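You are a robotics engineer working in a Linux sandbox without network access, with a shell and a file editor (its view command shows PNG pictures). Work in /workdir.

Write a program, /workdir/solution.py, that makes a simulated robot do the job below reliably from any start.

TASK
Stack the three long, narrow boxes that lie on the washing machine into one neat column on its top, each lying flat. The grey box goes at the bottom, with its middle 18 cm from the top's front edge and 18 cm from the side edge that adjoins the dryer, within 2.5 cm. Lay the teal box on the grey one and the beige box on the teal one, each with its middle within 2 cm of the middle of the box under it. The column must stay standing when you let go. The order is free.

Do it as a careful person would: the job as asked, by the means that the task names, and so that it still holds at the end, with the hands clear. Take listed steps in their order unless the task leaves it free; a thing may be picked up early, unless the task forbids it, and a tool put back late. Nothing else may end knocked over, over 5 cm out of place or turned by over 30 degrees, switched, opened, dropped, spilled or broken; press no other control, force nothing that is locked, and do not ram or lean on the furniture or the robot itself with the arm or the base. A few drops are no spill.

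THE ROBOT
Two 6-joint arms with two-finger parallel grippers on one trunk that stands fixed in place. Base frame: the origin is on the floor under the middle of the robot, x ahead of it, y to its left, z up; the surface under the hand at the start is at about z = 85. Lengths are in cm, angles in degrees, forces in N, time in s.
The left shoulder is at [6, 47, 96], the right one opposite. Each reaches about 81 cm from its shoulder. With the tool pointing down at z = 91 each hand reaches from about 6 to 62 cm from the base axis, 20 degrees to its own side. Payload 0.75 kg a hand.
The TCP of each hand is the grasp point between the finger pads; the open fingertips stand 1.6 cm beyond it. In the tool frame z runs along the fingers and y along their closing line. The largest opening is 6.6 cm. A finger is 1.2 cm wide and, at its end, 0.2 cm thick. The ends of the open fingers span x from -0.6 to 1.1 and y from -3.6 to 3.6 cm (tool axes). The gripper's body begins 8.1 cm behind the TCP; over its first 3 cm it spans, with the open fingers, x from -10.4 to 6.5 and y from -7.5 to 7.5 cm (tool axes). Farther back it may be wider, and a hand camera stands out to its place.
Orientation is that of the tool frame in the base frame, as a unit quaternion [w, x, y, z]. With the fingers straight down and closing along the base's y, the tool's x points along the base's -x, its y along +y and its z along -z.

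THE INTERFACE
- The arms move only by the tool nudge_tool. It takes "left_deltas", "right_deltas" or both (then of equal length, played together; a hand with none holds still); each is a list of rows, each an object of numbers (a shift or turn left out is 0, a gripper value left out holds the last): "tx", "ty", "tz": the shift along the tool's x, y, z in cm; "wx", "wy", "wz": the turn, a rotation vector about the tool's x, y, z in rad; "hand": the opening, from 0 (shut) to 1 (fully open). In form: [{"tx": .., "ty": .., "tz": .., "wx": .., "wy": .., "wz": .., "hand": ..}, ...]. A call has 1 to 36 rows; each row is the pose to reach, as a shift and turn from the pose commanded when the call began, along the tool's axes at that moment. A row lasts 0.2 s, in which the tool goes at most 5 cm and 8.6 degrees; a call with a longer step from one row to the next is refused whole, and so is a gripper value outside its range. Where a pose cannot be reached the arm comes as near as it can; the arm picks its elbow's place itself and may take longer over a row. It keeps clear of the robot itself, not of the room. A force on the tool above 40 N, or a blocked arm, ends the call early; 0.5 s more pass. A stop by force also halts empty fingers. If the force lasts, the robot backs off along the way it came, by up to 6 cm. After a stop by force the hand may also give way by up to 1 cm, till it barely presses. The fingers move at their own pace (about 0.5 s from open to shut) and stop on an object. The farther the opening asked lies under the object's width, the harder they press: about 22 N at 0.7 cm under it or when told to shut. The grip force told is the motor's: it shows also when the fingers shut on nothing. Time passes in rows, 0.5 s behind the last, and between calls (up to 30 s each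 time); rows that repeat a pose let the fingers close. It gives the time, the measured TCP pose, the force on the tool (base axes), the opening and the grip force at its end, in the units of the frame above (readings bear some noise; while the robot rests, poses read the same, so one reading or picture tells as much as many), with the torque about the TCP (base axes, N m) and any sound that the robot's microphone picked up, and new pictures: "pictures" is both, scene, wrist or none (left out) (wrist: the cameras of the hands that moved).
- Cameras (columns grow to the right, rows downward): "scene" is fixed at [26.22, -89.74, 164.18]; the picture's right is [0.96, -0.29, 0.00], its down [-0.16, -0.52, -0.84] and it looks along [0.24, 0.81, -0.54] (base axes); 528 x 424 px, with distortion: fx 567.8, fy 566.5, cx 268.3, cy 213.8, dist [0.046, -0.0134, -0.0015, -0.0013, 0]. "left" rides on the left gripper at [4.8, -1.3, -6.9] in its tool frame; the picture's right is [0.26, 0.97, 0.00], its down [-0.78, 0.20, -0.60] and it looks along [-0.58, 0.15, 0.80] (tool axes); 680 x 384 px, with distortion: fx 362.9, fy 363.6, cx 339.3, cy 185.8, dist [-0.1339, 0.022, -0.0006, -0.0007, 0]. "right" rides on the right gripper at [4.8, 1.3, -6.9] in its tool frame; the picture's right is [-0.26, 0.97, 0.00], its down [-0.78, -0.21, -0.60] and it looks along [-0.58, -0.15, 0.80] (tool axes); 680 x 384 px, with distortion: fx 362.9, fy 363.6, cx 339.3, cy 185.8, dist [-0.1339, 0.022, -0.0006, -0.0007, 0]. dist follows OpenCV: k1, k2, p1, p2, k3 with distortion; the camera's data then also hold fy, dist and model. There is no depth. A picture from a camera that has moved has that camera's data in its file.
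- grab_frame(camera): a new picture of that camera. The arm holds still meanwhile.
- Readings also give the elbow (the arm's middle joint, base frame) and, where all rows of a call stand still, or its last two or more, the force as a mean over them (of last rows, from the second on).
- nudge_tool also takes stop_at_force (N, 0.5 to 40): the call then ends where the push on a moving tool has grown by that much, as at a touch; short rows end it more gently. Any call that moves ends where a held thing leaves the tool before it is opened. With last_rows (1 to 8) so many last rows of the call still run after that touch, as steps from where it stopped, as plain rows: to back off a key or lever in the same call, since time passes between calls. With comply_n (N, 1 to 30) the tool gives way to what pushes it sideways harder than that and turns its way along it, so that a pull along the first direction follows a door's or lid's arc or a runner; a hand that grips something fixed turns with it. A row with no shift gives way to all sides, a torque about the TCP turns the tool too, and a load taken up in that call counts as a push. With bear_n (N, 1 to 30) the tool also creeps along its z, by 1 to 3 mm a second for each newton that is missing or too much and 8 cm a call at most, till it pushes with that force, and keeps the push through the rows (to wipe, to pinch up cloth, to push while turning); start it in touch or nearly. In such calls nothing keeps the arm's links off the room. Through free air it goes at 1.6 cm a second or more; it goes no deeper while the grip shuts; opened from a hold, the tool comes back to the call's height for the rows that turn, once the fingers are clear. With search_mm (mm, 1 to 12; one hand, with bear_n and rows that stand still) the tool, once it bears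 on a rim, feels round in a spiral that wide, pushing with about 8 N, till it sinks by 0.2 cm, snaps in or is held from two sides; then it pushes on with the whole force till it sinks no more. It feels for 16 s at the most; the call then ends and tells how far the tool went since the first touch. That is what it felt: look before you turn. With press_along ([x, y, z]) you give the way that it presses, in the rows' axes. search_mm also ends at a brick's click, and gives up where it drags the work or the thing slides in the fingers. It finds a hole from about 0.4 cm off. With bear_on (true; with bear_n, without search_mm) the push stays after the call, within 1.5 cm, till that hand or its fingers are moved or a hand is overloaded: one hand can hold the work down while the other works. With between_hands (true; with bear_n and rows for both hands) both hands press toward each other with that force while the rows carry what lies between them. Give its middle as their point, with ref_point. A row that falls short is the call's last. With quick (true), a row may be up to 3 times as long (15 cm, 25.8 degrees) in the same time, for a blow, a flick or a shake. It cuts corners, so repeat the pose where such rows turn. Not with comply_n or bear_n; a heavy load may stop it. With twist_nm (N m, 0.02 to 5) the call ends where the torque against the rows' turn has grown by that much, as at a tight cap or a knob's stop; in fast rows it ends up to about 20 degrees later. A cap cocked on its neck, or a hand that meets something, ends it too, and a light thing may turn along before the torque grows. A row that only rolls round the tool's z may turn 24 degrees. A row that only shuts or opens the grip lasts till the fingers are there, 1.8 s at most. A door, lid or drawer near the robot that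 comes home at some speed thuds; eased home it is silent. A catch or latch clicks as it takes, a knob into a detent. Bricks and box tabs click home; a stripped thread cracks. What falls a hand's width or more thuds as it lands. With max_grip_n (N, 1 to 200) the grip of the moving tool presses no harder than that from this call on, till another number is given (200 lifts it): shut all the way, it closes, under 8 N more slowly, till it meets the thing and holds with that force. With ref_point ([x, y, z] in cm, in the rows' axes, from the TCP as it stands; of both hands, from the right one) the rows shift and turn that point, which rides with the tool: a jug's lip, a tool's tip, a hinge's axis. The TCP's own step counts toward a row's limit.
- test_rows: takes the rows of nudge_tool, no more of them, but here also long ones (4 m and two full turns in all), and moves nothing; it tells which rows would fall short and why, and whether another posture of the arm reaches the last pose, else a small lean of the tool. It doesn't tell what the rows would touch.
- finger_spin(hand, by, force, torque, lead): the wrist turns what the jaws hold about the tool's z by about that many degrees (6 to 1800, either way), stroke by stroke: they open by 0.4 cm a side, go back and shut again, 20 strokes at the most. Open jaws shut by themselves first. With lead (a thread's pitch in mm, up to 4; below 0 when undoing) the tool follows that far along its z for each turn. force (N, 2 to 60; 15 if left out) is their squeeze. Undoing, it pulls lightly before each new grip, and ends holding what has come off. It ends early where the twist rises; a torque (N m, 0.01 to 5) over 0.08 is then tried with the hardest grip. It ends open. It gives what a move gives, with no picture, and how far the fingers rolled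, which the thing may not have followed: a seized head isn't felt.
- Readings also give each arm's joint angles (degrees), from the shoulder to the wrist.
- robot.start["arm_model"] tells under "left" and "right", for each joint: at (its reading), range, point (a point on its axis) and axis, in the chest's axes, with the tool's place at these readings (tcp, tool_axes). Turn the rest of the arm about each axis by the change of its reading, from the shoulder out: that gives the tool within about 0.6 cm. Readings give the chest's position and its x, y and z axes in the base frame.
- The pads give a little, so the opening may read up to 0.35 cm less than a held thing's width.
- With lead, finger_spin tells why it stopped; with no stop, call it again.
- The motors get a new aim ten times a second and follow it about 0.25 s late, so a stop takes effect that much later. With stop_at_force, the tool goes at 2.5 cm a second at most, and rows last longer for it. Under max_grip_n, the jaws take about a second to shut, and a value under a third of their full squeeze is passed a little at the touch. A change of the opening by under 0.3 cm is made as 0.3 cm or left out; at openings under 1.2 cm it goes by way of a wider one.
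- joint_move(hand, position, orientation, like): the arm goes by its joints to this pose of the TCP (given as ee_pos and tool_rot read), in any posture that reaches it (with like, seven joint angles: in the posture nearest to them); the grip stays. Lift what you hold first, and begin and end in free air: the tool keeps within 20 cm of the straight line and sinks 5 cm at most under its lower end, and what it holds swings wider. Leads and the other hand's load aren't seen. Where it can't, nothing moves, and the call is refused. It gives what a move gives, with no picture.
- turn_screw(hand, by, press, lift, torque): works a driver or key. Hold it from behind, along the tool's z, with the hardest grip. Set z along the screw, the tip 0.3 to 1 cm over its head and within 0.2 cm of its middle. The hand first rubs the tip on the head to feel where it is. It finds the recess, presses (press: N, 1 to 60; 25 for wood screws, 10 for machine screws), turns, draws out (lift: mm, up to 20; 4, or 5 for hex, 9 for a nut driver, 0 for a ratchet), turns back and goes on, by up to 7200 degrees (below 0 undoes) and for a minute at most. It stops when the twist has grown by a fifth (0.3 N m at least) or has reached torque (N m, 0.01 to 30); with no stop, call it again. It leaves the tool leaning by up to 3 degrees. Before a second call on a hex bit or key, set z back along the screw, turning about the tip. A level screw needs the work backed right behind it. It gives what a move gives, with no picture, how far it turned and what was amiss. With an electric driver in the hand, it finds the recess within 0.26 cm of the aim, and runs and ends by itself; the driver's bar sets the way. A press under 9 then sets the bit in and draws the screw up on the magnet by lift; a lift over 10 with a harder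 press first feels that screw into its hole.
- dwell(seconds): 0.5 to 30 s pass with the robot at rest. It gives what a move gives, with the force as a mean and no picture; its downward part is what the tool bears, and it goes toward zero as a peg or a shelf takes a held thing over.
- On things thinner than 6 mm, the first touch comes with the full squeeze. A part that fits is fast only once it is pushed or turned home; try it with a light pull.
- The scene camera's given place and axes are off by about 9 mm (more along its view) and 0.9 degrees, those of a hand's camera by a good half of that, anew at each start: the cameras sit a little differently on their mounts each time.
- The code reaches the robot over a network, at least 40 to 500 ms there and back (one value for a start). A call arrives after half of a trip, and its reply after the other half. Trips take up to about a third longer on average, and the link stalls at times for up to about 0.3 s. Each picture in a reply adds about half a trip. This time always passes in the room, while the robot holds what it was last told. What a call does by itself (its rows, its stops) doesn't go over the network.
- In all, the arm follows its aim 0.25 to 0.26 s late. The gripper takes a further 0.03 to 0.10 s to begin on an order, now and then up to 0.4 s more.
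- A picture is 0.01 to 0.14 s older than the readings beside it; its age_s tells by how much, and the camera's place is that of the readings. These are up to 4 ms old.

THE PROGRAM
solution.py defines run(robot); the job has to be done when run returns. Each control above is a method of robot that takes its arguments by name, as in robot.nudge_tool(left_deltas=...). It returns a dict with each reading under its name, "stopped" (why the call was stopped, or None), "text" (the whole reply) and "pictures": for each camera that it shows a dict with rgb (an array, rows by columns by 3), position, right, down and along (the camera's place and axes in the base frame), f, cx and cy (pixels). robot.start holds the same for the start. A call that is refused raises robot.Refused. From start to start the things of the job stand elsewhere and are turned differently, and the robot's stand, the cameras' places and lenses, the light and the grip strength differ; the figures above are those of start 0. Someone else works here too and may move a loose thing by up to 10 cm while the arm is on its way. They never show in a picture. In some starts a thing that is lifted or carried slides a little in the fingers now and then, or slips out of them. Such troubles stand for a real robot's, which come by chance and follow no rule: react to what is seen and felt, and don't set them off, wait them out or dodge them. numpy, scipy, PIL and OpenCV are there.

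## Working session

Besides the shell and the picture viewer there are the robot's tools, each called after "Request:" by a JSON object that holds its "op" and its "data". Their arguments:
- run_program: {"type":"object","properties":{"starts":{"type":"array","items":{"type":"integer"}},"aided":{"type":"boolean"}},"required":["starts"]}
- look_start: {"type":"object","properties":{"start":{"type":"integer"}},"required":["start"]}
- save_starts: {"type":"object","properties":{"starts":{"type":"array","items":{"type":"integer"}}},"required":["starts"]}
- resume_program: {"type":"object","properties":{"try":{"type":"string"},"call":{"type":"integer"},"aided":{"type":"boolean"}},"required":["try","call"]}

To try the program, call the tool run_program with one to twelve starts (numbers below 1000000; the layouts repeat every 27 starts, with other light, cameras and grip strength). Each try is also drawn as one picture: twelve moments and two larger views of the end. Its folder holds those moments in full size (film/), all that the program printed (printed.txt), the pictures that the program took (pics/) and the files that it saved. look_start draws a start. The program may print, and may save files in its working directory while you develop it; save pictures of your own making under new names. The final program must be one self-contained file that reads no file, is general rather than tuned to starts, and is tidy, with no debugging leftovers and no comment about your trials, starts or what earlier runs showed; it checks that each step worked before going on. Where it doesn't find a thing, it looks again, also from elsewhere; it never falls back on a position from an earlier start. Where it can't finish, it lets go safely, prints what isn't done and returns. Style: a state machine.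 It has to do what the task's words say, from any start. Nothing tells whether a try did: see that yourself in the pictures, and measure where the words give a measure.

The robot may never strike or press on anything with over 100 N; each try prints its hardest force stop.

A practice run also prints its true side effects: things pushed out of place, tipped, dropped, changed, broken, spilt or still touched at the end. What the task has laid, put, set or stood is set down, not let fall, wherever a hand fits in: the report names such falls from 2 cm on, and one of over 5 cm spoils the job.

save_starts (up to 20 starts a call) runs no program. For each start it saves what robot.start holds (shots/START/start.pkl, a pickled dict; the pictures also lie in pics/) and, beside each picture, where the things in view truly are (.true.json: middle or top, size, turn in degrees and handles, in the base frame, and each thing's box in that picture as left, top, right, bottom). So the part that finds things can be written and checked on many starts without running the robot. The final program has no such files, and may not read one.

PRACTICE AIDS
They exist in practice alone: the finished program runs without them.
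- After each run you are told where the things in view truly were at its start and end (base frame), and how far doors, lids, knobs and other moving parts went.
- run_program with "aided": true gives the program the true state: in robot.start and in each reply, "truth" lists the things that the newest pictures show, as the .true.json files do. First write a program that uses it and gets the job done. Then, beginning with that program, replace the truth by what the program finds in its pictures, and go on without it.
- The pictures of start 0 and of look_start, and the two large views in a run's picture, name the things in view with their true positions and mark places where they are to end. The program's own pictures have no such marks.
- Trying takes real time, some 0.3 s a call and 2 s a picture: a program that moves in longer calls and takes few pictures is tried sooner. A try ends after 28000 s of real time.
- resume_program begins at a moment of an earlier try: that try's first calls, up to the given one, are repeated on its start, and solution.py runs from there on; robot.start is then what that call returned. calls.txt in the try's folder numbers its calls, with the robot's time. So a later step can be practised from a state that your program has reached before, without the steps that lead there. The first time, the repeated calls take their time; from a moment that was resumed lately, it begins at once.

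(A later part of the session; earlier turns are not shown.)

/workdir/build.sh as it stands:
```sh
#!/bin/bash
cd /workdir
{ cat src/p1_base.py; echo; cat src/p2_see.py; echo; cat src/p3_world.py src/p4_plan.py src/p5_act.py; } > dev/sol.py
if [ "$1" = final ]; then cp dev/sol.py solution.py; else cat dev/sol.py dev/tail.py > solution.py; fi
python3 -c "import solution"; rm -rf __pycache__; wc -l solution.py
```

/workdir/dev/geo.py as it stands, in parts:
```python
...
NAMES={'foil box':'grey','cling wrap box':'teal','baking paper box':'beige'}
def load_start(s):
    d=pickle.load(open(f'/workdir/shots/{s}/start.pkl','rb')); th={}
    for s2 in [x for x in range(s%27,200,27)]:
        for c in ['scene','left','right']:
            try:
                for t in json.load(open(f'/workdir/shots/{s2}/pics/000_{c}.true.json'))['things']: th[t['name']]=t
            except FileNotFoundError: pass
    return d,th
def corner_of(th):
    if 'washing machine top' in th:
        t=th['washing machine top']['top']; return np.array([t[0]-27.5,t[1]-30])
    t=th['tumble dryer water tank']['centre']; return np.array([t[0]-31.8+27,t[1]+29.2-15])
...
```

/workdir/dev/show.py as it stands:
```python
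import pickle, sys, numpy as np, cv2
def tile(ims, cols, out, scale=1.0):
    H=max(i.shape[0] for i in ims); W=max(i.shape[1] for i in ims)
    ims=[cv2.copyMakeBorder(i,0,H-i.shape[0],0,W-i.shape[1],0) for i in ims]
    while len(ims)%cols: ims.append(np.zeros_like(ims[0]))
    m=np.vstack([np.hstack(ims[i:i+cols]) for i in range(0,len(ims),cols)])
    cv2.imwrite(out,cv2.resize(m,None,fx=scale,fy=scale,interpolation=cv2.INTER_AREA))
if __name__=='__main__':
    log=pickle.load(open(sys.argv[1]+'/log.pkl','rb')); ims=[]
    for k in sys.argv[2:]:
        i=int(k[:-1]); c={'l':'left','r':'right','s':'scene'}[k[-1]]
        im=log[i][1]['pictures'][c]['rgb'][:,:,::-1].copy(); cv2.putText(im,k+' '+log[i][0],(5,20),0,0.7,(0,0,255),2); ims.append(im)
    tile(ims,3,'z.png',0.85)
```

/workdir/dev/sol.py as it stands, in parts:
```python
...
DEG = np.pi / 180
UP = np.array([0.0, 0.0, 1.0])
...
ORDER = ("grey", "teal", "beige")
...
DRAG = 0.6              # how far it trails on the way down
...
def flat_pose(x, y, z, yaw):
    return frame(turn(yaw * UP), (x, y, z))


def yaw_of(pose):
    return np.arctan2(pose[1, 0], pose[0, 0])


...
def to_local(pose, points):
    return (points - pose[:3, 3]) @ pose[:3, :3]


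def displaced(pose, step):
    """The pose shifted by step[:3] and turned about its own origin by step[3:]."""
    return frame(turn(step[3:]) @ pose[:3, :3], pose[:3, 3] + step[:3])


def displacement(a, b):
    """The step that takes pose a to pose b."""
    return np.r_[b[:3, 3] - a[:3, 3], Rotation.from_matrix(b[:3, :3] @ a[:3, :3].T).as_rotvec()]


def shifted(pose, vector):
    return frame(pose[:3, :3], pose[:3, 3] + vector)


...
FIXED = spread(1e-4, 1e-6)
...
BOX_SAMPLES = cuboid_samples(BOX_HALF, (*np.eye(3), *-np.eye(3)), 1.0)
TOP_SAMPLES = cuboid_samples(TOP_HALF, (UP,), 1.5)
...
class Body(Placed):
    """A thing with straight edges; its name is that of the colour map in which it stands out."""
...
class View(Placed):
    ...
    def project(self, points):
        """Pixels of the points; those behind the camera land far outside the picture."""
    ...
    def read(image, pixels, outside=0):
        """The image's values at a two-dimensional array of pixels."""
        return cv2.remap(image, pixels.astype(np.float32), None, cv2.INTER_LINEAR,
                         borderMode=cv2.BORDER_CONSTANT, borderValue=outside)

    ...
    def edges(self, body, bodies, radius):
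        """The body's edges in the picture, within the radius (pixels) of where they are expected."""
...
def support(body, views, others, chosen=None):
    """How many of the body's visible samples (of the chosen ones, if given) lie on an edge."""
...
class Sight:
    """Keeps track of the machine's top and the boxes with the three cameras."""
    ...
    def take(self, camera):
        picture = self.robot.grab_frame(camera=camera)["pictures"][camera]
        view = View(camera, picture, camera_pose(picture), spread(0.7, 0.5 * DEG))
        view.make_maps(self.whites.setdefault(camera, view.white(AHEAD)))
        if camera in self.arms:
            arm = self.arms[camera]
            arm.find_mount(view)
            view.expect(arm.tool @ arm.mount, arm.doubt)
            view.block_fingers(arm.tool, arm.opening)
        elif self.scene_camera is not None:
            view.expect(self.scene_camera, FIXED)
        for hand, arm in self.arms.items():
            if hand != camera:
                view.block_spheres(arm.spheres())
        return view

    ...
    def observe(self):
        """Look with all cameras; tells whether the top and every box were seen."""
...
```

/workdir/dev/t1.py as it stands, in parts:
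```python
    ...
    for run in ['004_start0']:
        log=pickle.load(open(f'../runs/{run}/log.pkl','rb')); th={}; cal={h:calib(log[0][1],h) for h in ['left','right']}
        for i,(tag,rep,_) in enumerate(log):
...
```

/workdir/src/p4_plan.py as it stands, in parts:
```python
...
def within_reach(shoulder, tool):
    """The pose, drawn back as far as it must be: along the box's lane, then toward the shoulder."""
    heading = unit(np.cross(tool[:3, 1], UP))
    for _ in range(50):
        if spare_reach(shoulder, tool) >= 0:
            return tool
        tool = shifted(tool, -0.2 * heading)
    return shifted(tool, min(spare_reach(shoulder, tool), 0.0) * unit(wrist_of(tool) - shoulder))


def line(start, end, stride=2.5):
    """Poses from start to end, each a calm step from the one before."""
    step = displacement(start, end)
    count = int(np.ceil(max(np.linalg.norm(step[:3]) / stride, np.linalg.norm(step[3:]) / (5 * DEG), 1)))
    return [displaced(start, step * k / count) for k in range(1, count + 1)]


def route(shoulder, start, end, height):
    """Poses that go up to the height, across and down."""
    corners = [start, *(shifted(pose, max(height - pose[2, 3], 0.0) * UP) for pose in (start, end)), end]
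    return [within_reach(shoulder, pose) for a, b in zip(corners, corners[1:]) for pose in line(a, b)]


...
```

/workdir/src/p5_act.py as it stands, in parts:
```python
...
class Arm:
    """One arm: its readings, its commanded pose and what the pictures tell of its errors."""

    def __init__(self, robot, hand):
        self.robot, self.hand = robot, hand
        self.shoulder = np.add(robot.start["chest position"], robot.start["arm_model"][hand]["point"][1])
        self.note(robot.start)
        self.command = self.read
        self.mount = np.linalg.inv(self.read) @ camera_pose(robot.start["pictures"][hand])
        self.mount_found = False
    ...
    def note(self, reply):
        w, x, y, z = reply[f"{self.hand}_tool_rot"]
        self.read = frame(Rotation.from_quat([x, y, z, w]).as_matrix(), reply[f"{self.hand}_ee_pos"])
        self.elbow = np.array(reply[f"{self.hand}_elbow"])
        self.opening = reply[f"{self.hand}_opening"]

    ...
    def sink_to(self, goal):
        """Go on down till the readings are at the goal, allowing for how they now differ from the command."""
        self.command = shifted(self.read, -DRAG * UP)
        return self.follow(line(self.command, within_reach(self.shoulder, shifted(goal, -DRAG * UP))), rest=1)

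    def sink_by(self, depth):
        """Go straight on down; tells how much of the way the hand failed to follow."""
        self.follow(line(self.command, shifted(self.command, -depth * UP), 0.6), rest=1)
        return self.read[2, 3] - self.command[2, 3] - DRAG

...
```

Request:
{"op": "run_program", "data": {"starts": [1,2,4,5,6,8,9,15,16,17,19,32], "aided": true}}

```text
start 1: the program ran to its end; ended at 26 s after 15 calls; force stops 0; side effects: none; picture: runs/007_start1/film.png
truly, at the start (base frame, cm): foil box middle [49.3, 22.2, 87.5], turned 0.0 degrees; washing machine top top [54.5, 10.0, 85.0], turned -90.0 degrees; cling wrap box middle [56.9, -14.8, 87.5], turned 0.0 degrees; baking paper box middle [55.1, 9.7, 87.5], turned 0.0 degrees; washing machine power button middle [26.4, -5.0, 76.0], slid to -0.0 (shut 0.0, open 0.2); washing machine start button middle [26.4, -15.5, 76.0], slid to -0.0 (shut 0.0, open 0.2); washing machine program dial middle [25.6, 10.5, 77.6], turned to 0.0 degrees (shut 0.0, open 315.0); tumble dryer water tank middle [31.8, -34.2, 76.8], slid to 0.0 (shut 0.0, open 20.0); linen towel middle [0.2, 100.0, 88.0], its own corners [[-20.7, 115.7, 88.0], [-21.1, 87.5, 88.0], [19.4, 85.7, 88.3], [19.9, 113.9, 88.0]], 100% lying open
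truly, at the end (base frame, cm): foil box middle [49.3, 22.2, 87.5], turned 0.0 degrees; washing machine top top [54.5, 10.0, 85.0], turned -90.0 degrees; cling wrap box middle [56.9, -14.8, 87.5], turned 0.0 degrees; baking paper box middle [55.1, 9.7, 87.5], turned 0.0 degrees; hand towel middle [40.3, -55.0, 85.8], its own corners [[23.2, -42.5, 79.3], [22.6, -43.3, 80.4], [21.7, -43.7, 81.1], [21.5, -42.9, 84.1]], 24% lying open; washing machine program dial middle [25.6, 10.5, 77.6], turned to 0.0 degrees (shut 0.0, open 315.0); tumble dryer water tank middle [31.8, -34.2, 76.8], slid to 0.0 (shut 0.0, open 20.0); tumble dryer program dial middle [23.6, -52.5, 77.6], turned to 0.0 degrees (shut 0.0, open 315.0); washing machine soap drawer middle [34.7, 28.5, 77.0], slid to 0.0 (shut 0.0, open 20.0)
truly, parts that move: washing machine power button slides from 0 (shut) to 2 (open) mm: -0 at the start, -0 to -0 on the way, -0 at the end; washing machine start button slides from 0 (shut) to 2 (open) mm: -0 at the start, -0 to -0 on the way, -0 at the end; washing machine program dial turns from 0 (shut) to 315 (open) degrees: 0 at the start, 0 to 0 on the way, 0 at the end; tumble dryer water tank slides from 0 (shut) to 200 (open) mm: 0 at the start, 0 to 0 on the way, 0 at the end; washing machine soap drawer slides from 0 (shut) to 200 (open) mm: 0 at the start, 0 to 0 on the way, 0 at the end; tumble dryer program dial turns from 0 (shut) to 315 (open) degrees: 0 at the start, 0 to 0 on the way, 0 at the end

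start 2: the program ran to its end; ended at 23 s after 15 calls; force stops 0; side effects: none; picture: runs/007_start2/film.png
truly, at the start (base frame, cm): foil box middle [55.6, 33.7, 87.5], turned 0.0 degrees; washing machine top top [54.5, 20.0, 85.0], turned -90.0 degrees; cling wrap box middle [51.5, -5.3, 87.5], turned 0.0 degrees; baking paper box middle [60.4, 22.0, 87.5], turned 0.0 degrees; washing machine start button middle [26.4, -5.5, 76.0], slid to -0.0 (shut 0.0, open 0.2); washing machine power button middle [26.4, 5.0, 76.0], slid to -0.0 (shut 0.0, open 0.2); tumble dryer water tank middle [31.8, -24.2, 76.8], slid to 0.0 (shut 0.0, open 20.0); washing machine soap drawer middle [34.7, 38.5, 77.0], slid to 0.0 (shut 0.0, open 20.0)
truly, at the end (base frame, cm): foil box middle [55.6, 33.7, 87.5], turned 0.0 degrees; washing machine top top [54.5, 20.0, 85.0], turned -90.0 degrees; cling wrap box middle [51.5, -5.3, 87.5], turned 0.0 degrees; baking paper box middle [60.4, 22.0, 87.5], turned 0.0 degrees; hand towel middle [40.3, -45.0, 85.8], its own corners [[23.2, -32.5, 79.3], [22.6, -33.3, 80.4], [21.7, -33.7, 81.1], [21.5, -32.9, 84.1]], 24% lying open; washing machine program dial middle [25.6, 20.5, 77.6], turned to 0.0 degrees (shut 0.0, open 315.0); tumble dryer water tank middle [31.8, -24.2, 76.8], slid to 0.0 (shut 0.0, open 20.0); washing machine power button middle [26.4, 5.0, 76.0], slid to -0.0 (shut 0.0, open 0.2)
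truly, parts that move: washing machine start button slides from 0 (shut) to 2 (open) mm: -0 at the start, -0 to -0 on the way, -0 at the end; washing machine power button slides from 0 (shut) to 2 (open) mm: -0 at the start, -0 to -0 on the way, -0 at the end; tumble dryer water tank slides from 0 (shut) to 200 (open) mm: 0 at the start, 0 to 0 on the way, 0 at the end; washing machine soap drawer slides from 0 (shut) to 200 (open) mm: 0 at the start, 0 to 0 on the way, 0 at the end; washing machine program dial turns from 0 (shut) to 315 (open) degrees: 0 at the start, 0 to 0 on the way, 0 at the end

start 4: the program ran to its end; ended at 25 s after 15 calls; force stops 0; side effects: none; picture: runs/007_start4/film.png
truly, at the start (base frame, cm): foil box middle [57.9, 33.5, 87.5], turned 0.0 degrees; washing machine top top [54.5, 20.0, 85.0], turned -90.0 degrees; cling wrap box middle [51.2, -6.9, 87.5], turned 0.0 degrees; baking paper box middle [50.3, 18.7, 87.5], turned 0.0 degrees; washing machine start button middle [26.4, -5.5, 76.0], slid to -0.0 (shut 0.0, open 0.2); tumble dryer water tank middle [31.8, -24.2, 76.8], slid to 0.0 (shut 0.0, open 20.0); washing machine program dial middle [25.6, 20.5, 77.6], turned to 0.0 degrees (shut 0.0, open 315.0); linen towel middle [0.2, 110.0, 88.0], its own corners [[-20.7, 125.7, 88.0], [-21.1, 97.5, 88.0], [19.4, 95.7, 88.3], [19.9, 123.9, 88.0]], 100% lying open
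truly, at the end (base frame, cm): foil box middle [57.9, 33.5, 87.5], turned 0.0 degrees; washing machine top top [54.5, 20.0, 85.0], turned -90.0 degrees; cling wrap box middle [51.2, -6.9, 87.5], turned 0.0 degrees; baking paper box middle [50.3, 18.7, 87.5], turned 0.0 degrees; hand towel middle [40.3, -45.0, 85.8], its own corners [[23.2, -32.5, 79.3], [22.6, -33.3, 80.4], [21.7, -33.7, 81.1], [21.5, -32.9, 84.1]], 24% lying open; washing machine program dial middle [25.6, 20.5, 77.6], turned to 0.0 degrees (shut 0.0, open 315.0); tumble dryer program dial middle [23.6, -42.5, 77.6], turned to 0.0 degrees (shut 0.0, open 315.0); washing machine power button middle [26.4, 5.0, 76.0], slid to -0.0 (shut 0.0, open 0.2); tumble dryer water tank middle [31.8, -24.2, 76.8], slid to 0.0 (shut 0.0, open 20.0)
truly, parts that move: washing machine start button slides from 0 (shut) to 2 (open) mm: -0 at the start, -0 to -0 on the way, -0 at the end; tumble dryer water tank slides from 0 (shut) to 200 (open) mm: 0 at the start, 0 to 0 on the way, 0 at the end; washing machine program dial turns from 0 (shut) to 315 (open) degrees: 0 at the start, 0 to 0 on the way, 0 at the end; washing machine soap drawer slides from 0 (shut) to 200 (open) mm: 0 at the start, 0 to 0 on the way, 0 at the end; washing machine power button slides from 0 (shut) to 2 (open) mm: -0 at the start, -0 to -0 on the way, -0 at the end; tumble dryer program dial turns from 0 (shut) to 315 (open) degrees: 0 at the start, 0 to 0 on the way, 0 at the end

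start 5: the program crashed; ended at 6 s after 2 calls; force stops 0; side effects: none; picture: runs/007_start5/film.png
truly, at the start (base frame, cm): foil box middle [55.7, 31.9, 87.5], turned 0.0 degrees; washing machine top top [59.5, 20.0, 85.0], turned -90.0 degrees; cling wrap box middle [54.2, -4.5, 87.5], turned 0.0 degrees; baking paper box middle [64.8, 21.9, 87.5], turned 0.0 degrees; washing machine start button middle [31.4, -5.5, 76.0], slid to -0.0 (shut 0.0, open 0.2); washing machine power button middle [31.4, 5.0, 76.0], slid to -0.0 (shut 0.0, open 0.2); washing machine program dial middle [30.6, 20.5, 77.6], turned to 0.0 degrees (shut 0.0, open 315.0); tumble dryer water tank middle [36.8, -24.2, 76.8], slid to 0.0 (shut 0.0, open 20.0)
truly, at the end (base frame, cm): foil box middle [55.7, 31.9, 87.5], turned 0.0 degrees; washing machine top top [59.5, 20.0, 85.0], turned -90.0 degrees; cling wrap box middle [54.2, -4.5, 87.5], turned 0.0 degrees; baking paper box middle [64.8, 21.9, 87.5], turned 0.0 degrees; washing machine start button middle [31.4, -5.5, 76.0], slid to -0.0 (shut 0.0, open 0.2); washing machine power button middle [31.4, 5.0, 76.0], slid to -0.0 (shut 0.0, open 0.2); washing machine program dial middle [30.6, 20.5, 77.6], turned to 0.0 degrees (shut 0.0, open 315.0); tumble dryer water tank middle [36.8, -24.2, 76.8], slid to 0.0 (shut 0.0, open 20.0)
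truly, parts that move: washing machine start button slides from 0 (shut) to 2 (open) mm: -0 at the start, -0 to -0 on the way, -0 at the end; washing machine power button slides from 0 (shut) to 2 (open) mm: -0 at the start, -0 to -0 on the way, -0 at the end; washing machine program dial turns from 0 (shut) to 315 (open) degrees: 0 at the start, 0 to 0 on the way, 0 at the end; tumble dryer water tank slides from 0 (shut) to 200 (open) mm: 0 at the start, 0 to 0 on the way, 0 at the end
Traceback (most recent call last):
  File "solution.py", line 1106, in run
    for hand, arm in job.arms.items(): job.park(arm, poses[hand])
                                       ~~~~~~~~^^^^^^^^^^^^^^^^^^
  File "solution.py", line 929, in park
    arm.travel(pose, self.safe_height())
    ~~~~~~~~~~^^^^^^^^^^^^^^^^^^^^^^^^^^
  File "solution.py", line 858, in travel
    return self.follow(route(self.shoulder, self.command, end, height))
           ~~~~~~~~~~~^^^^^^^^^^^^^^^^^^^^^^^^^^^^^^^^^^^^^^^^^^^^^^^^^
  File "solution.py", line 849, in follow
    reply = self.robot.nudge_tool(**{f"{self.hand}_deltas": rows}, max_grip_n=GRIP_FORCE)
  File "solution.py", line 1078, in call
    rep = getattr(s.r, name)(**kw); s.keep(name, kw, rep); return rep
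Refused: row 4 steps farther than a row can; nothing moved

start 6: the program crashed; ended at 5 s after 2 calls; force stops 0; side effects: none; picture: runs/007_start6/film.png
truly, at the start (base frame, cm): foil box middle [50.7, 32.4, 87.5], turned 0.0 degrees; washing machine top top [54.5, 20.0, 85.0], turned -90.0 degrees; cling wrap box middle [52.2, -6.4, 87.5], turned 0.0 degrees; baking paper box middle [60.6, 22.0, 87.5], turned 0.0 degrees; washing machine start button middle [26.4, -5.5, 76.0], slid to -0.0 (shut 0.0, open 0.2); washing machine soap drawer middle [34.7, 38.5, 77.0], slid to 0.0 (shut 0.0, open 20.0); washing machine program dial middle [25.6, 20.5, 77.6], turned to 0.0 degrees (shut 0.0, open 315.0); tumble dryer water tank middle [31.8, -24.2, 76.8], slid to 0.0 (shut 0.0, open 20.0); detergent cup middle [75.0, 41.2, 88.5], turned -90.0 degrees
truly, at the end (base frame, cm): foil box middle [50.7, 32.4, 87.5], turned 0.0 degrees; washing machine top top [54.5, 20.0, 85.0], turned -90.0 degrees; cling wrap box middle [52.2, -6.4, 87.5], turned 0.0 degrees; baking paper box middle [60.6, 22.0, 87.5], turned 0.0 degrees; washing machine start button middle [26.4, -5.5, 76.0], slid to -0.0 (shut 0.0, open 0.2); tumble dryer water tank middle [31.8, -24.2, 76.8], slid to 0.0 (shut 0.0, open 20.0); washing machine program dial middle [25.6, 20.5, 77.6], turned to 0.0 degrees (shut 0.0, open 315.0)
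truly, parts that move: washing machine start button slides from 0 (shut) to 2 (open) mm: -0 at the start, -0 to -0 on the way, -0 at the end; washing machine soap drawer slides from 0 (shut) to 200 (open) mm: 0 at the start, 0 to 0 on the way, 0 at the end; washing machine program dial turns from 0 (shut) to 315 (open) degrees: 0 at the start, 0 to 0 on the way, 0 at the end; tumble dryer water tank slides from 0 (shut) to 200 (open) mm: 0 at the start, 0 to 0 on the way, 0 at the end
Traceback (most recent call last):
  File "solution.py", line 1106, in run
    for hand, arm in job.arms.items(): job.park(arm, poses[hand])
                                       ~~~~~~~~^^^^^^^^^^^^^^^^^^
  File "solution.py", line 929, in park
    arm.travel(pose, self.safe_height())
    ~~~~~~~~~~^^^^^^^^^^^^^^^^^^^^^^^^^^
  File "solution.py", line 858, in travel
    return self.follow(route(self.shoulder, self.command, end, height))
           ~~~~~~~~~~~^^^^^^^^^^^^^^^^^^^^^^^^^^^^^^^^^^^^^^^^^^^^^^^^^
  File "solution.py", line 849, in follow
    reply = self.robot.nudge_tool(**{f"{self.hand}_deltas": rows}, max_grip_n=GRIP_FORCE)
  File "solution.py", line 1078, in call
    rep = getattr(s.r, name)(**kw); s.keep(name, kw, rep); return rep
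Refused: row 4 steps farther than a row can; nothing moved

start 8: the program ran to its end; ended at 25 s after 15 calls; force stops 0; side effects: none; picture: runs/007_start8/film.png
truly, at the start (base frame, cm): foil box middle [58.6, 22.0, 87.5], turned 0.0 degrees; washing machine top top [54.5, 10.0, 85.0], turned -90.0 degrees; cling wrap box middle [62.1, -13.9, 87.5], turned 0.0 degrees; baking paper box middle [51.2, 11.6, 87.5], turned 0.0 degrees; washing machine program dial middle [25.6, 10.5, 77.6], turned to 0.0 degrees (shut 0.0, open 315.0); linen towel middle [0.2, 100.0, 88.0], its own corners [[-20.7, 115.7, 88.0], [-21.2, 87.5, 88.0], [19.4, 85.7, 88.3], [19.9, 113.9, 88.0]], 100% lying open
truly, at the end (base frame, cm): foil box middle [58.6, 22.0, 87.5], turned 0.0 degrees; washing machine top top [54.5, 10.0, 85.0], turned -90.0 degrees; cling wrap box middle [62.1, -13.9, 87.5], turned 0.0 degrees; baking paper box middle [51.2, 11.6, 87.5], turned 0.0 degrees; hand towel middle [40.3, -55.0, 85.8], its own corners [[23.2, -42.5, 79.3], [22.6, -43.3, 80.4], [21.7, -43.7, 81.1], [21.5, -42.9, 84.1]], 24% lying open; washing machine program dial middle [25.6, 10.5, 77.6], turned to 0.0 degrees (shut 0.0, open 315.0); tumble dryer water tank middle [31.8, -34.2, 76.8], slid to 0.0 (shut 0.0, open 20.0); washing machine soap drawer middle [34.7, 28.6, 77.0], slid to 0.0 (shut 0.0, open 20.0)
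truly, parts that move: washing machine program dial turns from 0 (shut) to 315 (open) degrees: 0 at the start, 0 to 0 on the way, 0 at the end; washing machine start button slides from 0 (shut) to 2 (open) mm: -0 at the start, -0 to -0 on the way, -0 at the end; washing machine soap drawer slides from 0 (shut) to 200 (open) mm: 0 at the start, 0 to 0 on the way, 0 at the end; washing machine power button slides from 0 (shut) to 2 (open) mm: -0 at the start, -0 to -0 on the way, -0 at the end; tumble dryer water tank slides from 0 (shut) to 200 (open) mm: 0 at the start, 0 to 0 on the way, 0 at the end

start 9: the program ran to its end; ended at 21 s after 15 calls; force stops 0; side effects: none; picture: runs/007_start9/film.png
truly, at the start (base frame, cm): foil box middle [50.3, 34.9, 87.5], turned 0.0 degrees; washing machine top top [54.5, 20.0, 85.0], turned -90.0 degrees; cling wrap box middle [49.9, -6.6, 87.5], turned 0.0 degrees; baking paper box middle [58.4, 18.9, 87.5], turned 0.0 degrees; washing machine program dial middle [25.6, 20.5, 77.6], turned to 0.0 degrees (shut 0.0, open 315.0); tumble dryer water tank middle [31.8, -24.2, 76.8], slid to 0.0 (shut 0.0, open 20.0); washing machine soap drawer middle [34.7, 38.6, 77.0], slid to 0.0 (shut 0.0, open 20.0)
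truly, at the end (base frame, cm): foil box middle [50.3, 34.9, 87.5], turned 0.0 degrees; washing machine top top [54.5, 20.0, 85.0], turned -90.0 degrees; cling wrap box middle [49.9, -6.6, 87.5], turned 0.0 degrees; baking paper box middle [58.4, 18.9, 87.5], turned 0.0 degrees; hand towel middle [40.3, -45.0, 85.8], its own corners [[23.2, -32.5, 79.3], [22.6, -33.3, 80.4], [21.7, -33.7, 81.1], [21.5, -32.9, 84.1]], 24% lying open; washing machine program dial middle [25.6, 20.5, 77.6], turned to 0.0 degrees (shut 0.0, open 315.0); tumble dryer water tank middle [31.8, -24.2, 76.8], slid to 0.0 (shut 0.0, open 20.0); washing machine power button middle [26.4, 5.0, 76.0], slid to -0.0 (shut 0.0, open 0.2)
truly, parts that move: washing machine program dial turns from 0 (shut) to 315 (open) degrees: 0 at the start, 0 to 0 on the way, 0 at the end; tumble dryer water tank slides from 0 (shut) to 200 (open) mm: 0 at the start, 0 to 0 on the way, 0 at the end; washing machine soap drawer slides from 0 (shut) to 200 (open) mm: 0 at the start, 0 to 0 on the way, 0 at the end; washing machine start button slides from 0 (shut) to 2 (open) mm: -0 at the start, -0 to -0 on the way, -0 at the end; washing machine power button slides from 0 (shut) to 2 (open) mm: -0 at the start, -0 to -0 on the way, -0 at the end

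start 15: the program ran to its end; ended at 25 s after 15 calls; force stops 0; side effects: none; picture: runs/007_start15/film.png
truly, at the start (base frame, cm): foil box middle [52.1, 34.0, 87.5], turned 0.0 degrees; cling wrap box middle [55.8, -5.6, 87.5], turned 0.0 degrees; baking paper box middle [53.5, 16.3, 87.5], turned 0.0 degrees; washing machine start button middle [26.4, -5.5, 76.0], slid to -0.0 (shut 0.0, open 0.2); washing machine power button middle [26.4, 5.0, 76.0], slid to -0.0 (shut 0.0, open 0.2); washing machine soap drawer middle [34.7, 38.6, 77.0], slid to 0.0 (shut 0.0, open 20.0); tumble dryer water tank middle [31.8, -24.2, 76.8], slid to 0.0 (shut 0.0, open 20.0); hand towel middle [40.3, -45.0, 85.8], its own corners [[23.2, -32.5, 79.3], [22.6, -33.3, 80.4], [21.7, -33.7, 81.1], [21.5, -32.9, 84.1]], 24% lying open
truly, at the end (base frame, cm): foil box middle [52.1, 34.0, 87.5], turned 0.0 degrees; washing machine top top [54.5, 20.0, 85.0], turned -90.0 degrees; cling wrap box middle [55.8, -5.6, 87.5], turned 0.0 degrees; baking paper box middle [53.5, 16.3, 87.5], turned 0.0 degrees; hand towel middle [40.3, -45.0, 85.8], its own corners [[23.2, -32.5, 79.3], [22.6, -33.3, 80.4], [21.7, -33.7, 81.1], [21.5, -32.9, 84.1]], 24% lying open; washing machine program dial middle [25.6, 20.5, 77.6], turned to 0.0 degrees (shut 0.0, open 315.0); tumble dryer water tank middle [31.8, -24.2, 76.8], slid to 0.0 (shut 0.0, open 20.0); washing machine power button middle [26.4, 5.0, 76.0], slid to -0.0 (shut 0.0, open 0.2)
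truly, parts that move: washing machine start button slides from 0 (shut) to 2 (open) mm: -0 at the start, -0 to -0 on the way, -0 at the end; washing machine power button slides from 0 (shut) to 2 (open) mm: -0 at the start, -0 to -0 on the way, -0 at the end; washing machine soap drawer slides from 0 (shut) to 200 (open) mm: 0 at the start, 0 to 0 on the way, 0 at the end; tumble dryer water tank slides from 0 (shut) to 200 (open) mm: 0 at the start, 0 to 0 on the way, 0 at the end; washing machine program dial turns from 0 (shut) to 315 (open) degrees: 0 at the start, 0 to 0 on the way, 0 at the end

start 16: the program ran to its end; ended at 25 s after 15 calls; force stops 0; side effects: none; picture: runs/007_start16/film.png
truly, at the start (base frame, cm): foil box middle [58.2, 32.3, 87.5], turned 0.0 degrees; washing machine top top [54.5, 20.0, 85.0], turned -90.0 degrees; cling wrap box middle [56.5, -3.2, 87.5], turned 0.0 degrees; baking paper box middle [48.1, 16.5, 87.5], turned 0.0 degrees; washing machine start button middle [26.4, -5.5, 76.0], slid to -0.0 (shut 0.0, open 0.2); tumble dryer water tank middle [31.8, -24.2, 76.8], slid to 0.0 (shut 0.0, open 20.0); washing machine soap drawer middle [34.7, 38.5, 77.0], slid to 0.0 (shut 0.0, open 20.0)
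truly, at the end (base frame, cm): foil box middle [58.2, 32.3, 87.5], turned 0.0 degrees; washing machine top top [54.5, 20.0, 85.0], turned -90.0 degrees; cling wrap box middle [56.5, -3.2, 87.5], turned 0.0 degrees; baking paper box middle [48.1, 16.5, 87.5], turned 0.0 degrees; hand towel middle [40.3, -45.0, 85.8], its own corners [[23.2, -32.5, 79.3], [22.6, -33.3, 80.4], [21.7, -33.7, 81.1], [21.5, -32.9, 84.1]], 24% lying open; washing machine program dial middle [25.6, 20.5, 77.6], turned to 0.0 degrees (shut 0.0, open 315.0); tumble dryer water tank middle [31.8, -24.2, 76.8], slid to 0.0 (shut 0.0, open 20.0)
truly, parts that move: washing machine start button slides from 0 (shut) to 2 (open) mm: -0 at the start, -0 to -0 on the way, -0 at the end; tumble dryer water tank slides from 0 (shut) to 200 (open) mm: 0 at the start, 0 to 0 on the way, 0 at the end; washing machine soap drawer slides from 0 (shut) to 200 (open) mm: 0 at the start, 0 to 0 on the way, 0 at the end; washing machine program dial turns from 0 (shut) to 315 (open) degrees: 0 at the start, 0 to 0 on the way, 0 at the end; washing machine power button slides from 0 (shut) to 2 (open) mm: -0 at the start, -0 to -0 on the way, -0 at the end

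start 17: the program ran to its end; ended at 24 s after 15 calls; force stops 0; side effects: none; picture: runs/007_start17/film.png
truly, at the start (base frame, cm): foil box middle [50.8, 26.5, 87.5], turned 0.0 degrees; cling wrap box middle [56.4, -10.0, 87.5], turned 0.0 degrees; baking paper box middle [55.9, 17.7, 87.5], turned 0.0 degrees; washing machine soap drawer middle [34.7, 33.5, 77.0], slid to 0.0 (shut 0.0, open 20.0); washing machine start button middle [26.4, -10.5, 76.0], slid to -0.0 (shut 0.0, open 0.2); washing machine power button middle [26.4, 0.0, 76.0], slid to -0.0 (shut 0.0, open 0.2); tumble dryer water tank middle [31.8, -29.2, 76.8], slid to 0.0 (shut 0.0, open 20.0); detergent cup middle [78.7, 38.0, 88.5], turned -90.0 degrees
truly, at the end (base frame, cm): foil box middle [50.8, 26.5, 87.5], turned 0.0 degrees; washing machine top top [54.5, 15.0, 85.0], turned -90.0 degrees; cling wrap box middle [56.4, -10.0, 87.5], turned 0.0 degrees; baking paper box middle [55.9, 17.7, 87.5], turned 0.0 degrees; hand towel middle [40.3, -50.0, 85.8], its own corners [[23.2, -37.5, 79.3], [22.6, -38.3, 80.4], [21.7, -38.7, 81.1], [21.5, -37.9, 84.1]], 24% lying open; washing machine program dial middle [25.6, 15.5, 77.6], turned to 0.0 degrees (shut 0.0, open 315.0); tumble dryer water tank middle [31.8, -29.2, 76.8], slid to 0.0 (shut 0.0, open 20.0)
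truly, parts that move: washing machine soap drawer slides from 0 (shut) to 200 (open) mm: 0 at the start, 0 to 0 on the way, 0 at the end; washing machine start button slides from 0 (shut) to 2 (open) mm: -0 at the start, -0 to -0 on the way, -0 at the end; washing machine power button slides from 0 (shut) to 2 (open) mm: -0 at the start, -0 to -0 on the way, -0 at the end; tumble dryer water tank slides from 0 (shut) to 200 (open) mm: 0 at the start, 0 to 0 on the way, 0 at the end; washing machine program dial turns from 0 (shut) to 315 (open) degrees: 0 at the start, 0 to 0 on the way, 0 at the end

start 19: the program ran to its end; ended at 29 s after 15 calls; force stops 0; side effects: none; picture: runs/007_start19/film.png
truly, at the start (base frame, cm): foil box middle [59.0, 36.5, 87.5], turned 0.0 degrees; washing machine top top [54.5, 25.0, 85.0], turned -90.0 degrees; cling wrap box middle [49.4, 0.2, 87.5], turned 0.0 degrees; baking paper box middle [59.4, 26.1, 87.5], turned 0.0 degrees; washing machine soap drawer middle [34.7, 43.5, 77.0], slid to 0.0 (shut 0.0, open 20.0); tumble dryer water tank middle [31.8, -19.2, 76.8], slid to 0.0 (shut 0.0, open 20.0); hand towel middle [40.3, -40.0, 85.8], its own corners [[23.2, -27.5, 79.3], [22.6, -28.3, 80.4], [21.7, -28.7, 81.1], [21.5, -27.9, 84.1]], 24% lying open; detergent cup middle [78.5, 48.0, 88.5], turned -90.0 degrees
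truly, at the end (base frame, cm): foil box middle [59.0, 36.5, 87.5], turned 0.0 degrees; washing machine top top [54.5, 25.0, 85.0], turned -90.0 degrees; cling wrap box middle [49.4, 0.2, 87.5], turned 0.0 degrees; baking paper box middle [59.4, 26.1, 87.5], turned 0.0 degrees; hand towel middle [40.3, -40.0, 85.8], its own corners [[23.2, -27.5, 79.3], [22.6, -28.3, 80.4], [21.7, -28.7, 81.1], [21.5, -27.9, 84.1]], 24% lying open; washing machine program dial middle [25.6, 25.5, 77.6], turned to 0.0 degrees (shut 0.0, open 315.0); washing machine power button middle [26.4, 10.0, 76.0], slid to -0.0 (shut 0.0, open 0.2); tumble dryer water tank middle [31.8, -19.2, 76.8], slid to 0.0 (shut 0.0, open 20.0); washing machine start button middle [26.4, -0.5, 76.0], slid to -0.0 (shut 0.0, open 0.2)
truly, parts that move: washing machine soap drawer slides from 0 (shut) to 200 (open) mm: 0 at the start, 0 to 0 on the way, 0 at the end; tumble dryer water tank slides from 0 (shut) to 200 (open) mm: 0 at the start, 0 to 0 on the way, 0 at the end; tumble dryer program dial turns from 0 (shut) to 315 (open) degrees: 0 at the start, 0 to 0 on the way, 0 at the end; washing machine program dial turns from 0 (shut) to 315 (open) degrees: 0 at the start, 0 to 0 on the way, 0 at the end; washing machine power button slides from 0 (shut) to 2 (open) mm: -0 at the start, -0 to -0 on the way, -0 at the end; washing machine start button slides from 0 (shut) to 2 (open) mm: -0 at the start, -0 to -0 on the way, -0 at the end

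start 32: the program ran to its end; ended at 24 s after 15 calls; force stops 0; side effects: none; picture: runs/007_start32/film.png
truly, at the start (base frame, cm): foil box middle [55.7, 31.9, 87.5], turned 0.0 degrees; cling wrap box middle [54.2, -4.5, 87.5], turned 0.0 degrees; baking paper box middle [64.8, 21.9, 87.5], turned 0.0 degrees; washing machine start button middle [31.4, -5.5, 76.0], slid to -0.0 (shut 0.0, open 0.2); washing machine power button middle [31.4, 5.0, 76.0], slid to -0.0 (shut 0.0, open 0.2); washing machine program dial middle [30.6, 20.5, 77.6], turned to 0.0 degrees (shut 0.0, open 315.0); tumble dryer water tank middle [36.8, -24.2, 76.8], slid to 0.0 (shut 0.0, open 20.0)
truly, at the end (base frame, cm): foil box middle [55.7, 31.9, 87.5], turned 0.0 degrees; washing machine top top [59.5, 20.0, 85.0], turned -90.0 degrees; cling wrap box middle [54.2, -4.5, 87.5], turned 0.0 degrees; baking paper box middle [64.8, 21.9, 87.5], turned 0.0 degrees; hand towel middle [45.3, -45.0, 85.8], its own corners [[28.2, -32.5, 79.3], [27.6, -33.3, 80.4], [26.7, -33.7, 81.1], [26.5, -32.9, 84.1]], 24% lying open; washing machine program dial middle [30.6, 20.5, 77.6], turned to 0.0 degrees (shut 0.0, open 315.0); tumble dryer program dial middle [28.6, -42.5, 77.6], turned to 0.0 degrees (shut 0.0, open 315.0); washing machine power button middle [31.4, 5.0, 76.0], slid to -0.0 (shut 0.0, open 0.2); tumble dryer water tank middle [36.8, -24.2, 76.8], slid to 0.0 (shut 0.0, open 20.0)
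truly, parts that move: washing machine start button slides from 0 (shut) to 2 (open) mm: -0 at the start, -0 to -0 on the way, -0 at the end; washing machine power button slides from 0 (shut) to 2 (open) mm: -0 at the start, -0 to -0 on the way, -0 at the end; washing machine program dial turns from 0 (shut) to 315 (open) degrees: 0 at the start, 0 to 0 on the way, 0 at the end; tumble dryer water tank slides from 0 (shut) to 200 (open) mm: 0 at the start, 0 to 0 on the way, 0 at the end; tumble dryer program dial turns from 0 (shut) to 315 (open) degrees: 0 at the start, 0 to 0 on the way, 0 at the end
```

```bash
cd /workdir; python3 - <<'E'
s=open('src/p4_plan.py').read()
s=s.replace('''    return [within_reach(shoulder, pose) for a, b in zip(corners, corners[1:]) for pose in line(a, b)]
''','''    poses = [start] + [within_reach(shoulder, pose) for pose in through(corners, 2.5)]
    return through(poses, 3.5)
''')
s=s.replace('''def line(start, end, stride=2.5):
    """Poses from start to end, each a calm step from the one before."""
    step = displacement(start, end)
    count = int(np.ceil(max(np.linalg.norm(step[:3]) / stride, np.linalg.norm(step[3:]) / (5 * DEG), 1)))
    return [displaced(start, step * k / count) for k in range(1, count + 1)]
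''','''def through(corners, stride):
    """Poses that lead from the first corner through the others, none over a stride from the last."""
    poses = []
    for start, end in zip(corners, corners[1:]):
        step = displacement(start, end)
        count = int(np.ceil(max(np.linalg.norm(step[:3]), np.linalg.norm(step[3:]) / (2 * DEG), 0.1) / stride))
        poses += [displaced(start, step * k / count) for k in range(1, count + 1)]
    return poses
''').replace('for _ in range(50):','for _ in range(35):')
open('src/p4_plan.py','w').write(s)
s=open('src/p5_act.py').read()
s=s.replace('line(self.command, within_reach(self.shoulder, shifted(goal, -DRAG * UP)))','through([self.command, within_reach(self.shoulder, shifted(goal, -DRAG * UP))], 1.5)').replace('line(self.command, shifted(self.command, -depth * UP), 0.6)','through([self.command, shifted(self.command, -depth * UP)], 0.6)')
open('src/p5_act.py','w').write(s)
E
./build.sh; cat > dev/rp.py <<'E'
import sys,time,pickle,glob,os,re
from sol import *
from geo import NAMES, corner_of, load_start
from show import tile
def load(run):
    log,trace=pickle.load(open(f'{run}/log.pkl','rb'))
    def rep(i):
        r=dict(log[i][2]); r['pictures']={c:{**p,'rgb':cv2.imread(f'{run}/pics/{i:03d}_{c}.png')[:,:,::-1]} for c,p in r['pictures'].items()}; return r
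    return log,trace,rep
class Fake:
    def __init__(s,run):
        s.run=run; s.log,s.trace,s.rep=load(run); s.start=s.rep(0); s.no=int(re.search(r'start(\d+)',run).group(1)); s.th=load_start(s.no%27)[1]
        s.arms={h:Arm(s,h) for h in ['left','right']}; s.sight=Sight(s,s.arms)
        s.looks=[i for i,(n,kw,r) in enumerate(s.log) if n=='grab_frame' and kw['camera']=='scene']
    def seek(s,i):
        s.i=i
        for h,a in s.arms.items():
            j=max(k for k in range(i) if s.log[k][0]=='start' or h+'_deltas' in s.log[k][1]); a.note(s.log[j][2])
    def grab_frame(s,camera):
        for j in range(s.i,len(s.log)):
            if s.log[j][0]=='grab_frame' and s.log[j][1]['camera']==camera: return s.rep(j)
    def truth(s):
        b={NAMES[n]:flat_pose(*s.th[n]['centre'],0) for n in NAMES}; return flat_pose(*(corner_of(s.th)+[27.5,30]),85,0),b
def draw(v,bodies,k=1,mask=True):
    im=np.ascontiguousarray(np.clip(v.rgb,0,255).astype(np.uint8)[:,:,::-1])
    if mask: im[v.blocked>0]=im[v.blocked>0]//2+np.array([60,0,0],np.uint8)
    im=cv2.resize(im,None,fx=k,fy=k,interpolation=cv2.INTER_CUBIC)
    for b in bodies:
        e=v.edges(b,bodies,2)
        for p,f,o in zip(v.project(e.points),e.found,e.offsets): cv2.circle(im,tuple(np.round((p+.5)*k*8).astype(int).tolist()),12,(0,255,0) if f and abs(o)<1.5 else (0,0,255),-1,cv2.LINE_AA,3)
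    return im
def spy(S):
    views=[]; take=S.take
    def t(c): v=take(c); views.append(v); return v
    S.take=t; return views
def bodies_of(S): return [Body(n,BOX_SAMPLES,p,FIXED) for n,p in S.boxes.items()]+([] if S.top is None else [Body('top',TOP_SAMPLES,S.top,FIXED)])
E
cat > dev/t7.py <<'E'
from rp import *
ims=[]; vp=[int(c) for c in sys.argv[1]]
runs=[f'../runs/007_start{s}' for s in sys.argv[2:]] or sorted(os.path.dirname(p) for p in glob.glob('../runs/007_*/log.pkl'))
for run in runs:
  for k in vp:
    F=Fake(run); F.seek(F.looks[k]); S=F.sight; V=spy(S); t=time.time(); ok=S.observe(); top,B=F.truth(); bod=bodies_of(S)
    ref=top if S.top is None else S.top
    print(F.no,k,ok,'%.1fs'%(time.time()-t),'top',None if S.top is None else ((S.top-top)[:2,3].round(1).tolist(),round(float(yaw_of(S.top)/DEG),1)),'rel',[(to_local(ref,S.boxes[n][:3,3])-to_local(top,B[n][:3,3])).round(1).tolist() if n in S.boxes else None for n in ORDER],[int(a.mount_found) for a in F.arms.values()],' '.join('%d/%d'%support(b,V,bod) for b in bod))
    ims+=[draw(v,bod) for v in V]
tile(ims[:12],3,'../z.png',0.9)
E
cd dev; python3 t7.py 012
```

```text
1106 solution.py[ WARN:0@0.202] global loadsave.cpp:275 findDecoder imread_('../runs/007_start1/pics/003_scene.png'): can't open/read file: check file path/integrity
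Traceback (most recent call last):
  File "/workdir/dev/t7.py", line 6, in <module>
    F=Fake(run); F.seek(F.looks[k]); S=F.sight; V=spy(S); t=time.time(); ok=S.observe(); top,B=F.truth(); bod=bodies_of(S)
                                                                            ~~~~~~~~~^^
  File "/workdir/dev/sol.py", line 569, in observe
    views = scene, *hands = [self.take(camera) for camera in ("scene", *self.arms)]
                             ~~~~~~~~~^^^^^^^^
  File "/workdir/dev/rp.py", line 34, in t
    def t(c): v=take(c); views.append(v); return v
                ~~~~^^^
  File "/workdir/dev/sol.py", line 528, in take
    picture = self.robot.grab_frame(camera=camera)["pictures"][camera]
              ~~~~~~~~~~~~~~~~~~~~~^^^^^^^^^^^^^^^
  File "/workdir/dev/rp.py", line 21, in grab_frame
    if s.log[j][0]=='grab_frame' and s.log[j][1]['camera']==camera: return s.rep(j)
                                                                           ~~~~~^^^
  File "/workdir/dev/rp.py", line 8, in rep
    r=dict(log[i][2]); r['pictures']={c:{**p,'rgb':cv2.imread(f'{run}/pics/{i:03d}_{c}.png')[:,:,::-1]} for c,p in r['pictures'].items()}; return r
                                                   ~~~~~~~~~~~~~~~~~~~~~~~~~~~~~~~~~~~~~~~~~^^^^^^^^^^
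TypeError: 'NoneType' object is not subscriptable
```

```bash
cd /workdir; ls runs/007_start1/pics | grep png | tr '\n' ' '; cat runs/007_start1/calls.txt | tr '\n' ';'; wc -l src/*
```

```text
000_left.png 000_right.png 000_scene.png 004_scene.png 005_left.png 006_right.png 010_scene.png 011_left.png 012_right.png 016_scene.png 017_left.png 018_right.png 1 6.4 s nudge_tool;2 10.3 s nudge_tool;3 10.5 s grab_frame;4 10.8 s grab_frame;5 11.1 s grab_frame;6 14.3 s nudge_tool;7 17.2 s nudge_tool;8 17.4 s grab_frame;9 17.7 s grab_frame;10 18.0 s grab_frame;11 21.4 s nudge_tool;12 25.1 s nudge_tool;13 25.3 s grab_frame;14 25.5 s grab_frame;15 25.8 s grab_frame;  161 src/p1_base.py
  312 src/p2_see.py
  122 src/p3_world.py
  178 src/p4_plan.py
  290 src/p5_act.py
 1063 total
```

```bash
cd /workdir/dev; python3 - <<'E'
s=open('rp.py').read()
s=s.replace("    def rep(i):\n","    num=dict(zip([i for i,l in enumerate(log) if l[2]['pictures']],sorted({int(os.path.basename(p)[:3]) for p in glob.glob(f'{run}/pics/*.png')})))\n    def rep(i):\n").replace("{i:03d}","{num[i]:03d}")
open('rp.py','w').write(s)
E
python3 t7.py 012
```

```text
1 0 False 2.6s top ([-0.6, 12.3], 0.3) rel [None, None, [1.2, -8.8, -0.0]] [1, 1] 237/258 162/298
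1 1 False 2.5s top ([0.2, 11.0], 0.6) rel [[0.8, -8.6, -0.0], None, [0.2, -8.4, -0.0]] [1, 1] 141/206 200/231 176/302
1 2 False 2.3s top ([-0.9, 10.3], 0.2) rel [[1.2, -7.5, -0.0], None, [1.0, -7.8, -0.0]] [1, 1] 157/206 226/246 139/285
15 0 True 1.5s top ([0.2, 0.0], -0.2) rel [[0.4, 0.3, -0.0], [0.4, 0.1, -0.0], [0.4, 0.2, -0.0]] [1, 1] 217/229 224/255 227/247 300/330
15 1 True 1.5s top ([0.5, 0.2], -0.1) rel [[0.1, 0.2, -0.0], [0.2, 0.1, -0.0], [0.2, 0.2, -0.0]] [1, 1] 141/169 205/224 213/222 251/286
15 2 True 1.5s top ([0.5, -0.1], 0.1) rel [[0.3, 0.4, -0.0], [0.1, 0.3, -0.0], [0.2, 0.3, -0.0]] [1, 1] 193/207 147/160 249/258 285/320
16 0 True 1.5s top ([-1.8, -21.8], -0.4) rel [[1.5, 22.2, -0.0], [1.2, 22.0, -0.0], [1.5, 22.1, -0.0]] [1, 1] 201/228 208/258 198/236 199/308
16 1 False 1.5s top None rel [None, None, None] [1, 1] 
16 2 False 2.0s top ([0.3, 9.2], -0.3) rel [[-0.0, -9.0, 0.0], None, [0.1, -9.1, 0.0]] [1, 1] 178/218 223/233 178/281
17 0 True 1.9s top ([-0.1, 8.2], 1.0) rel [[0.1, -7.3, -0.0], [0.2, -7.8, -0.0], [0.2, -7.4, -0.0]] [1, 1] 237/258 214/230 166/198 147/289
17 1 False 2.4s top ([0.1, -22.1], 1.0) rel [None, [0.2, 22.5, -0.0], [0.3, 22.9, -0.0]] [1, 1] 168/173 163/172 202/303
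17 2 True 1.6s top ([0.1, 0.5], 0.5) rel [[0.2, 0.3, 0.0], [0.2, 0.1, 0.0], [0.2, 0.3, 0.0]] [1, 1] 156/187 185/198 234/250 244/257
19 0 True 1.6s top ([0.5, -1.1], -0.9) rel [[0.4, 0.3, 0.0], [0.4, 0.1, 0.0], [0.4, 0.2, 0.0]] [1, 1] 199/214 242/258 202/211 280/299
19 1 True 1.6s top ([1.3, -1.1], -0.9) rel [[0.3, 0.2, -0.0], [0.2, 0.0, -0.0], [0.4, 0.1, -0.0]] [1, 1] 102/120 207/225 176/203 232/269
19 2 True 1.6s top ([0.8, -1.1], -0.7) rel [[0.3, 0.2, 0.0], [0.2, 0.1, 0.0], [0.3, 0.2, 0.0]] [1, 1] 138/158 218/238 239/250 306/316
2 0 True 1.6s top ([0.7, 0.2], 0.1) rel [[0.4, 0.2, 0.0], [0.4, 0.1, 0.0], [0.4, 0.2, 0.0]] [1, 0] 215/222 238/252 202/205 262/317
2 1 True 1.6s top ([0.6, 0.4], 0.0) rel [[0.3, 0.2, -0.0], [0.3, 0.0, -0.0], [0.4, 0.1, -0.0]] [1, 1] 139/159 199/227 220/223 255/308
2 2 True 1.6s top ([0.9, 0.2], 0.0) rel [[0.3, 0.2, 0.0], [0.2, 0.1, 0.0], [0.3, 0.2, 0.0]] [1, 1] 170/183 209/219 251/258 266/313
32 0 True 1.6s top ([-0.2, -0.8], -0.2) rel [[0.4, 0.3, 0.0], [0.4, 0.1, 0.0], [0.5, 0.3, 0.0]] [1, 0] 188/216 215/234 185/191 274/278
32 1 True 1.9s top ([-0.1, -0.4], 0.1) rel [[0.3, 0.1, -0.0], [0.4, -0.0, -0.0], [0.5, 0.1, -0.0]] [1, 1] 120/169 241/246 113/153 259/271
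32 2 True 2.0s top ([0.1, -0.8], -0.1) rel [[0.3, 0.3, 0.0], [0.2, 0.2, 0.0], [0.4, 0.4, 0.0]] [1, 1] 162/192 181/195 234/258 317/330
4 0 True 1.5s top ([-0.7, -1.1], -0.4) rel [[0.3, 0.2, 0.0], [0.3, 0.0, 0.0], [0.3, 0.1, 0.0]] [1, 1] 208/222 239/258 227/240 289/295
4 1 True 1.5s top ([-1.1, -1.3], -0.5) rel [[0.3, 0.1, 0.0], [0.3, -0.4, 0.0], [0.3, -0.0, 0.0]] [1, 1] 129/160 215/235 174/219 235/251
4 2 True 1.9s top ([-0.4, -1.3], -0.2) rel [[0.2, 0.2, 0.0], [0.1, 0.2, 0.0], [0.2, 0.3, 0.0]] [1, 1] 199/216 213/225 228/258 294/308
8 0 True 2.0s top ([-0.8, -0.8], -0.9) rel [[0.4, 0.2, -0.0], [0.6, -0.0, -0.0], [0.5, 0.2, -0.0]] [1, 1] 188/200 235/249 196/226 249/313
8 1 True 1.9s top ([-0.8, -0.7], -0.9) rel [[0.3, 0.1, 0.0], [0.4, -0.0, 0.0], [0.4, 0.1, 0.0]] [1, 1] 188/207 207/216 217/240 214/267
8 2 False 2.0s top ([-1.2, -1.1], -0.6) rel [[0.9, 0.3, 0.0], None, [1.0, 0.3, 0.0]] [1, 1] 192/224 231/258 242/297
9 0 True 1.5s top ([0.7, -1.0], -0.2) rel [[0.2, 0.2, 0.0], [0.2, 0.1, 0.0], [0.2, 0.2, 0.0]] [1, 0] 214/228 240/258 220/224 268/287
9 1 True 1.5s top ([0.7, -0.8], -0.0) rel [[0.2, 0.2, 0.0], [0.2, -0.1, 0.0], [0.3, 0.1, 0.0]] [1, 1] 135/170 205/213 223/224 247/268
9 2 True 1.5s top ([0.8, -0.9], -0.0) rel [[0.2, 0.2, 0.0], [0.1, 0.2, 0.0], [0.2, 0.2, 0.0]] [1, 1] 190/202 207/224 252/258 296/312
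```

```bash
cd /workdir/dev; python3 t7.py 0 1 16 17 8
```

```text
1 0 False 2.4s top ([-0.6, 12.3], 0.3) rel [None, None, [1.2, -8.8, -0.0]] [1, 1] 237/258 162/298
16 0 True 1.5s top ([-1.8, -21.8], -0.4) rel [[1.5, 22.2, -0.0], [1.2, 22.0, -0.0], [1.5, 22.1, -0.0]] [1, 1] 201/228 208/258 198/236 199/308
17 0 True 1.9s top ([-0.1, 8.2], 1.0) rel [[0.1, -7.3, -0.0], [0.2, -7.8, -0.0], [0.2, -7.4, -0.0]] [1, 1] 237/258 214/230 166/198 147/289
8 0 True 1.9s top ([-0.8, -0.8], -0.9) rel [[0.4, 0.2, -0.0], [0.6, -0.0, -0.0], [0.5, 0.2, -0.0]] [1, 1] 188/200 235/249 196/226 249/313
```

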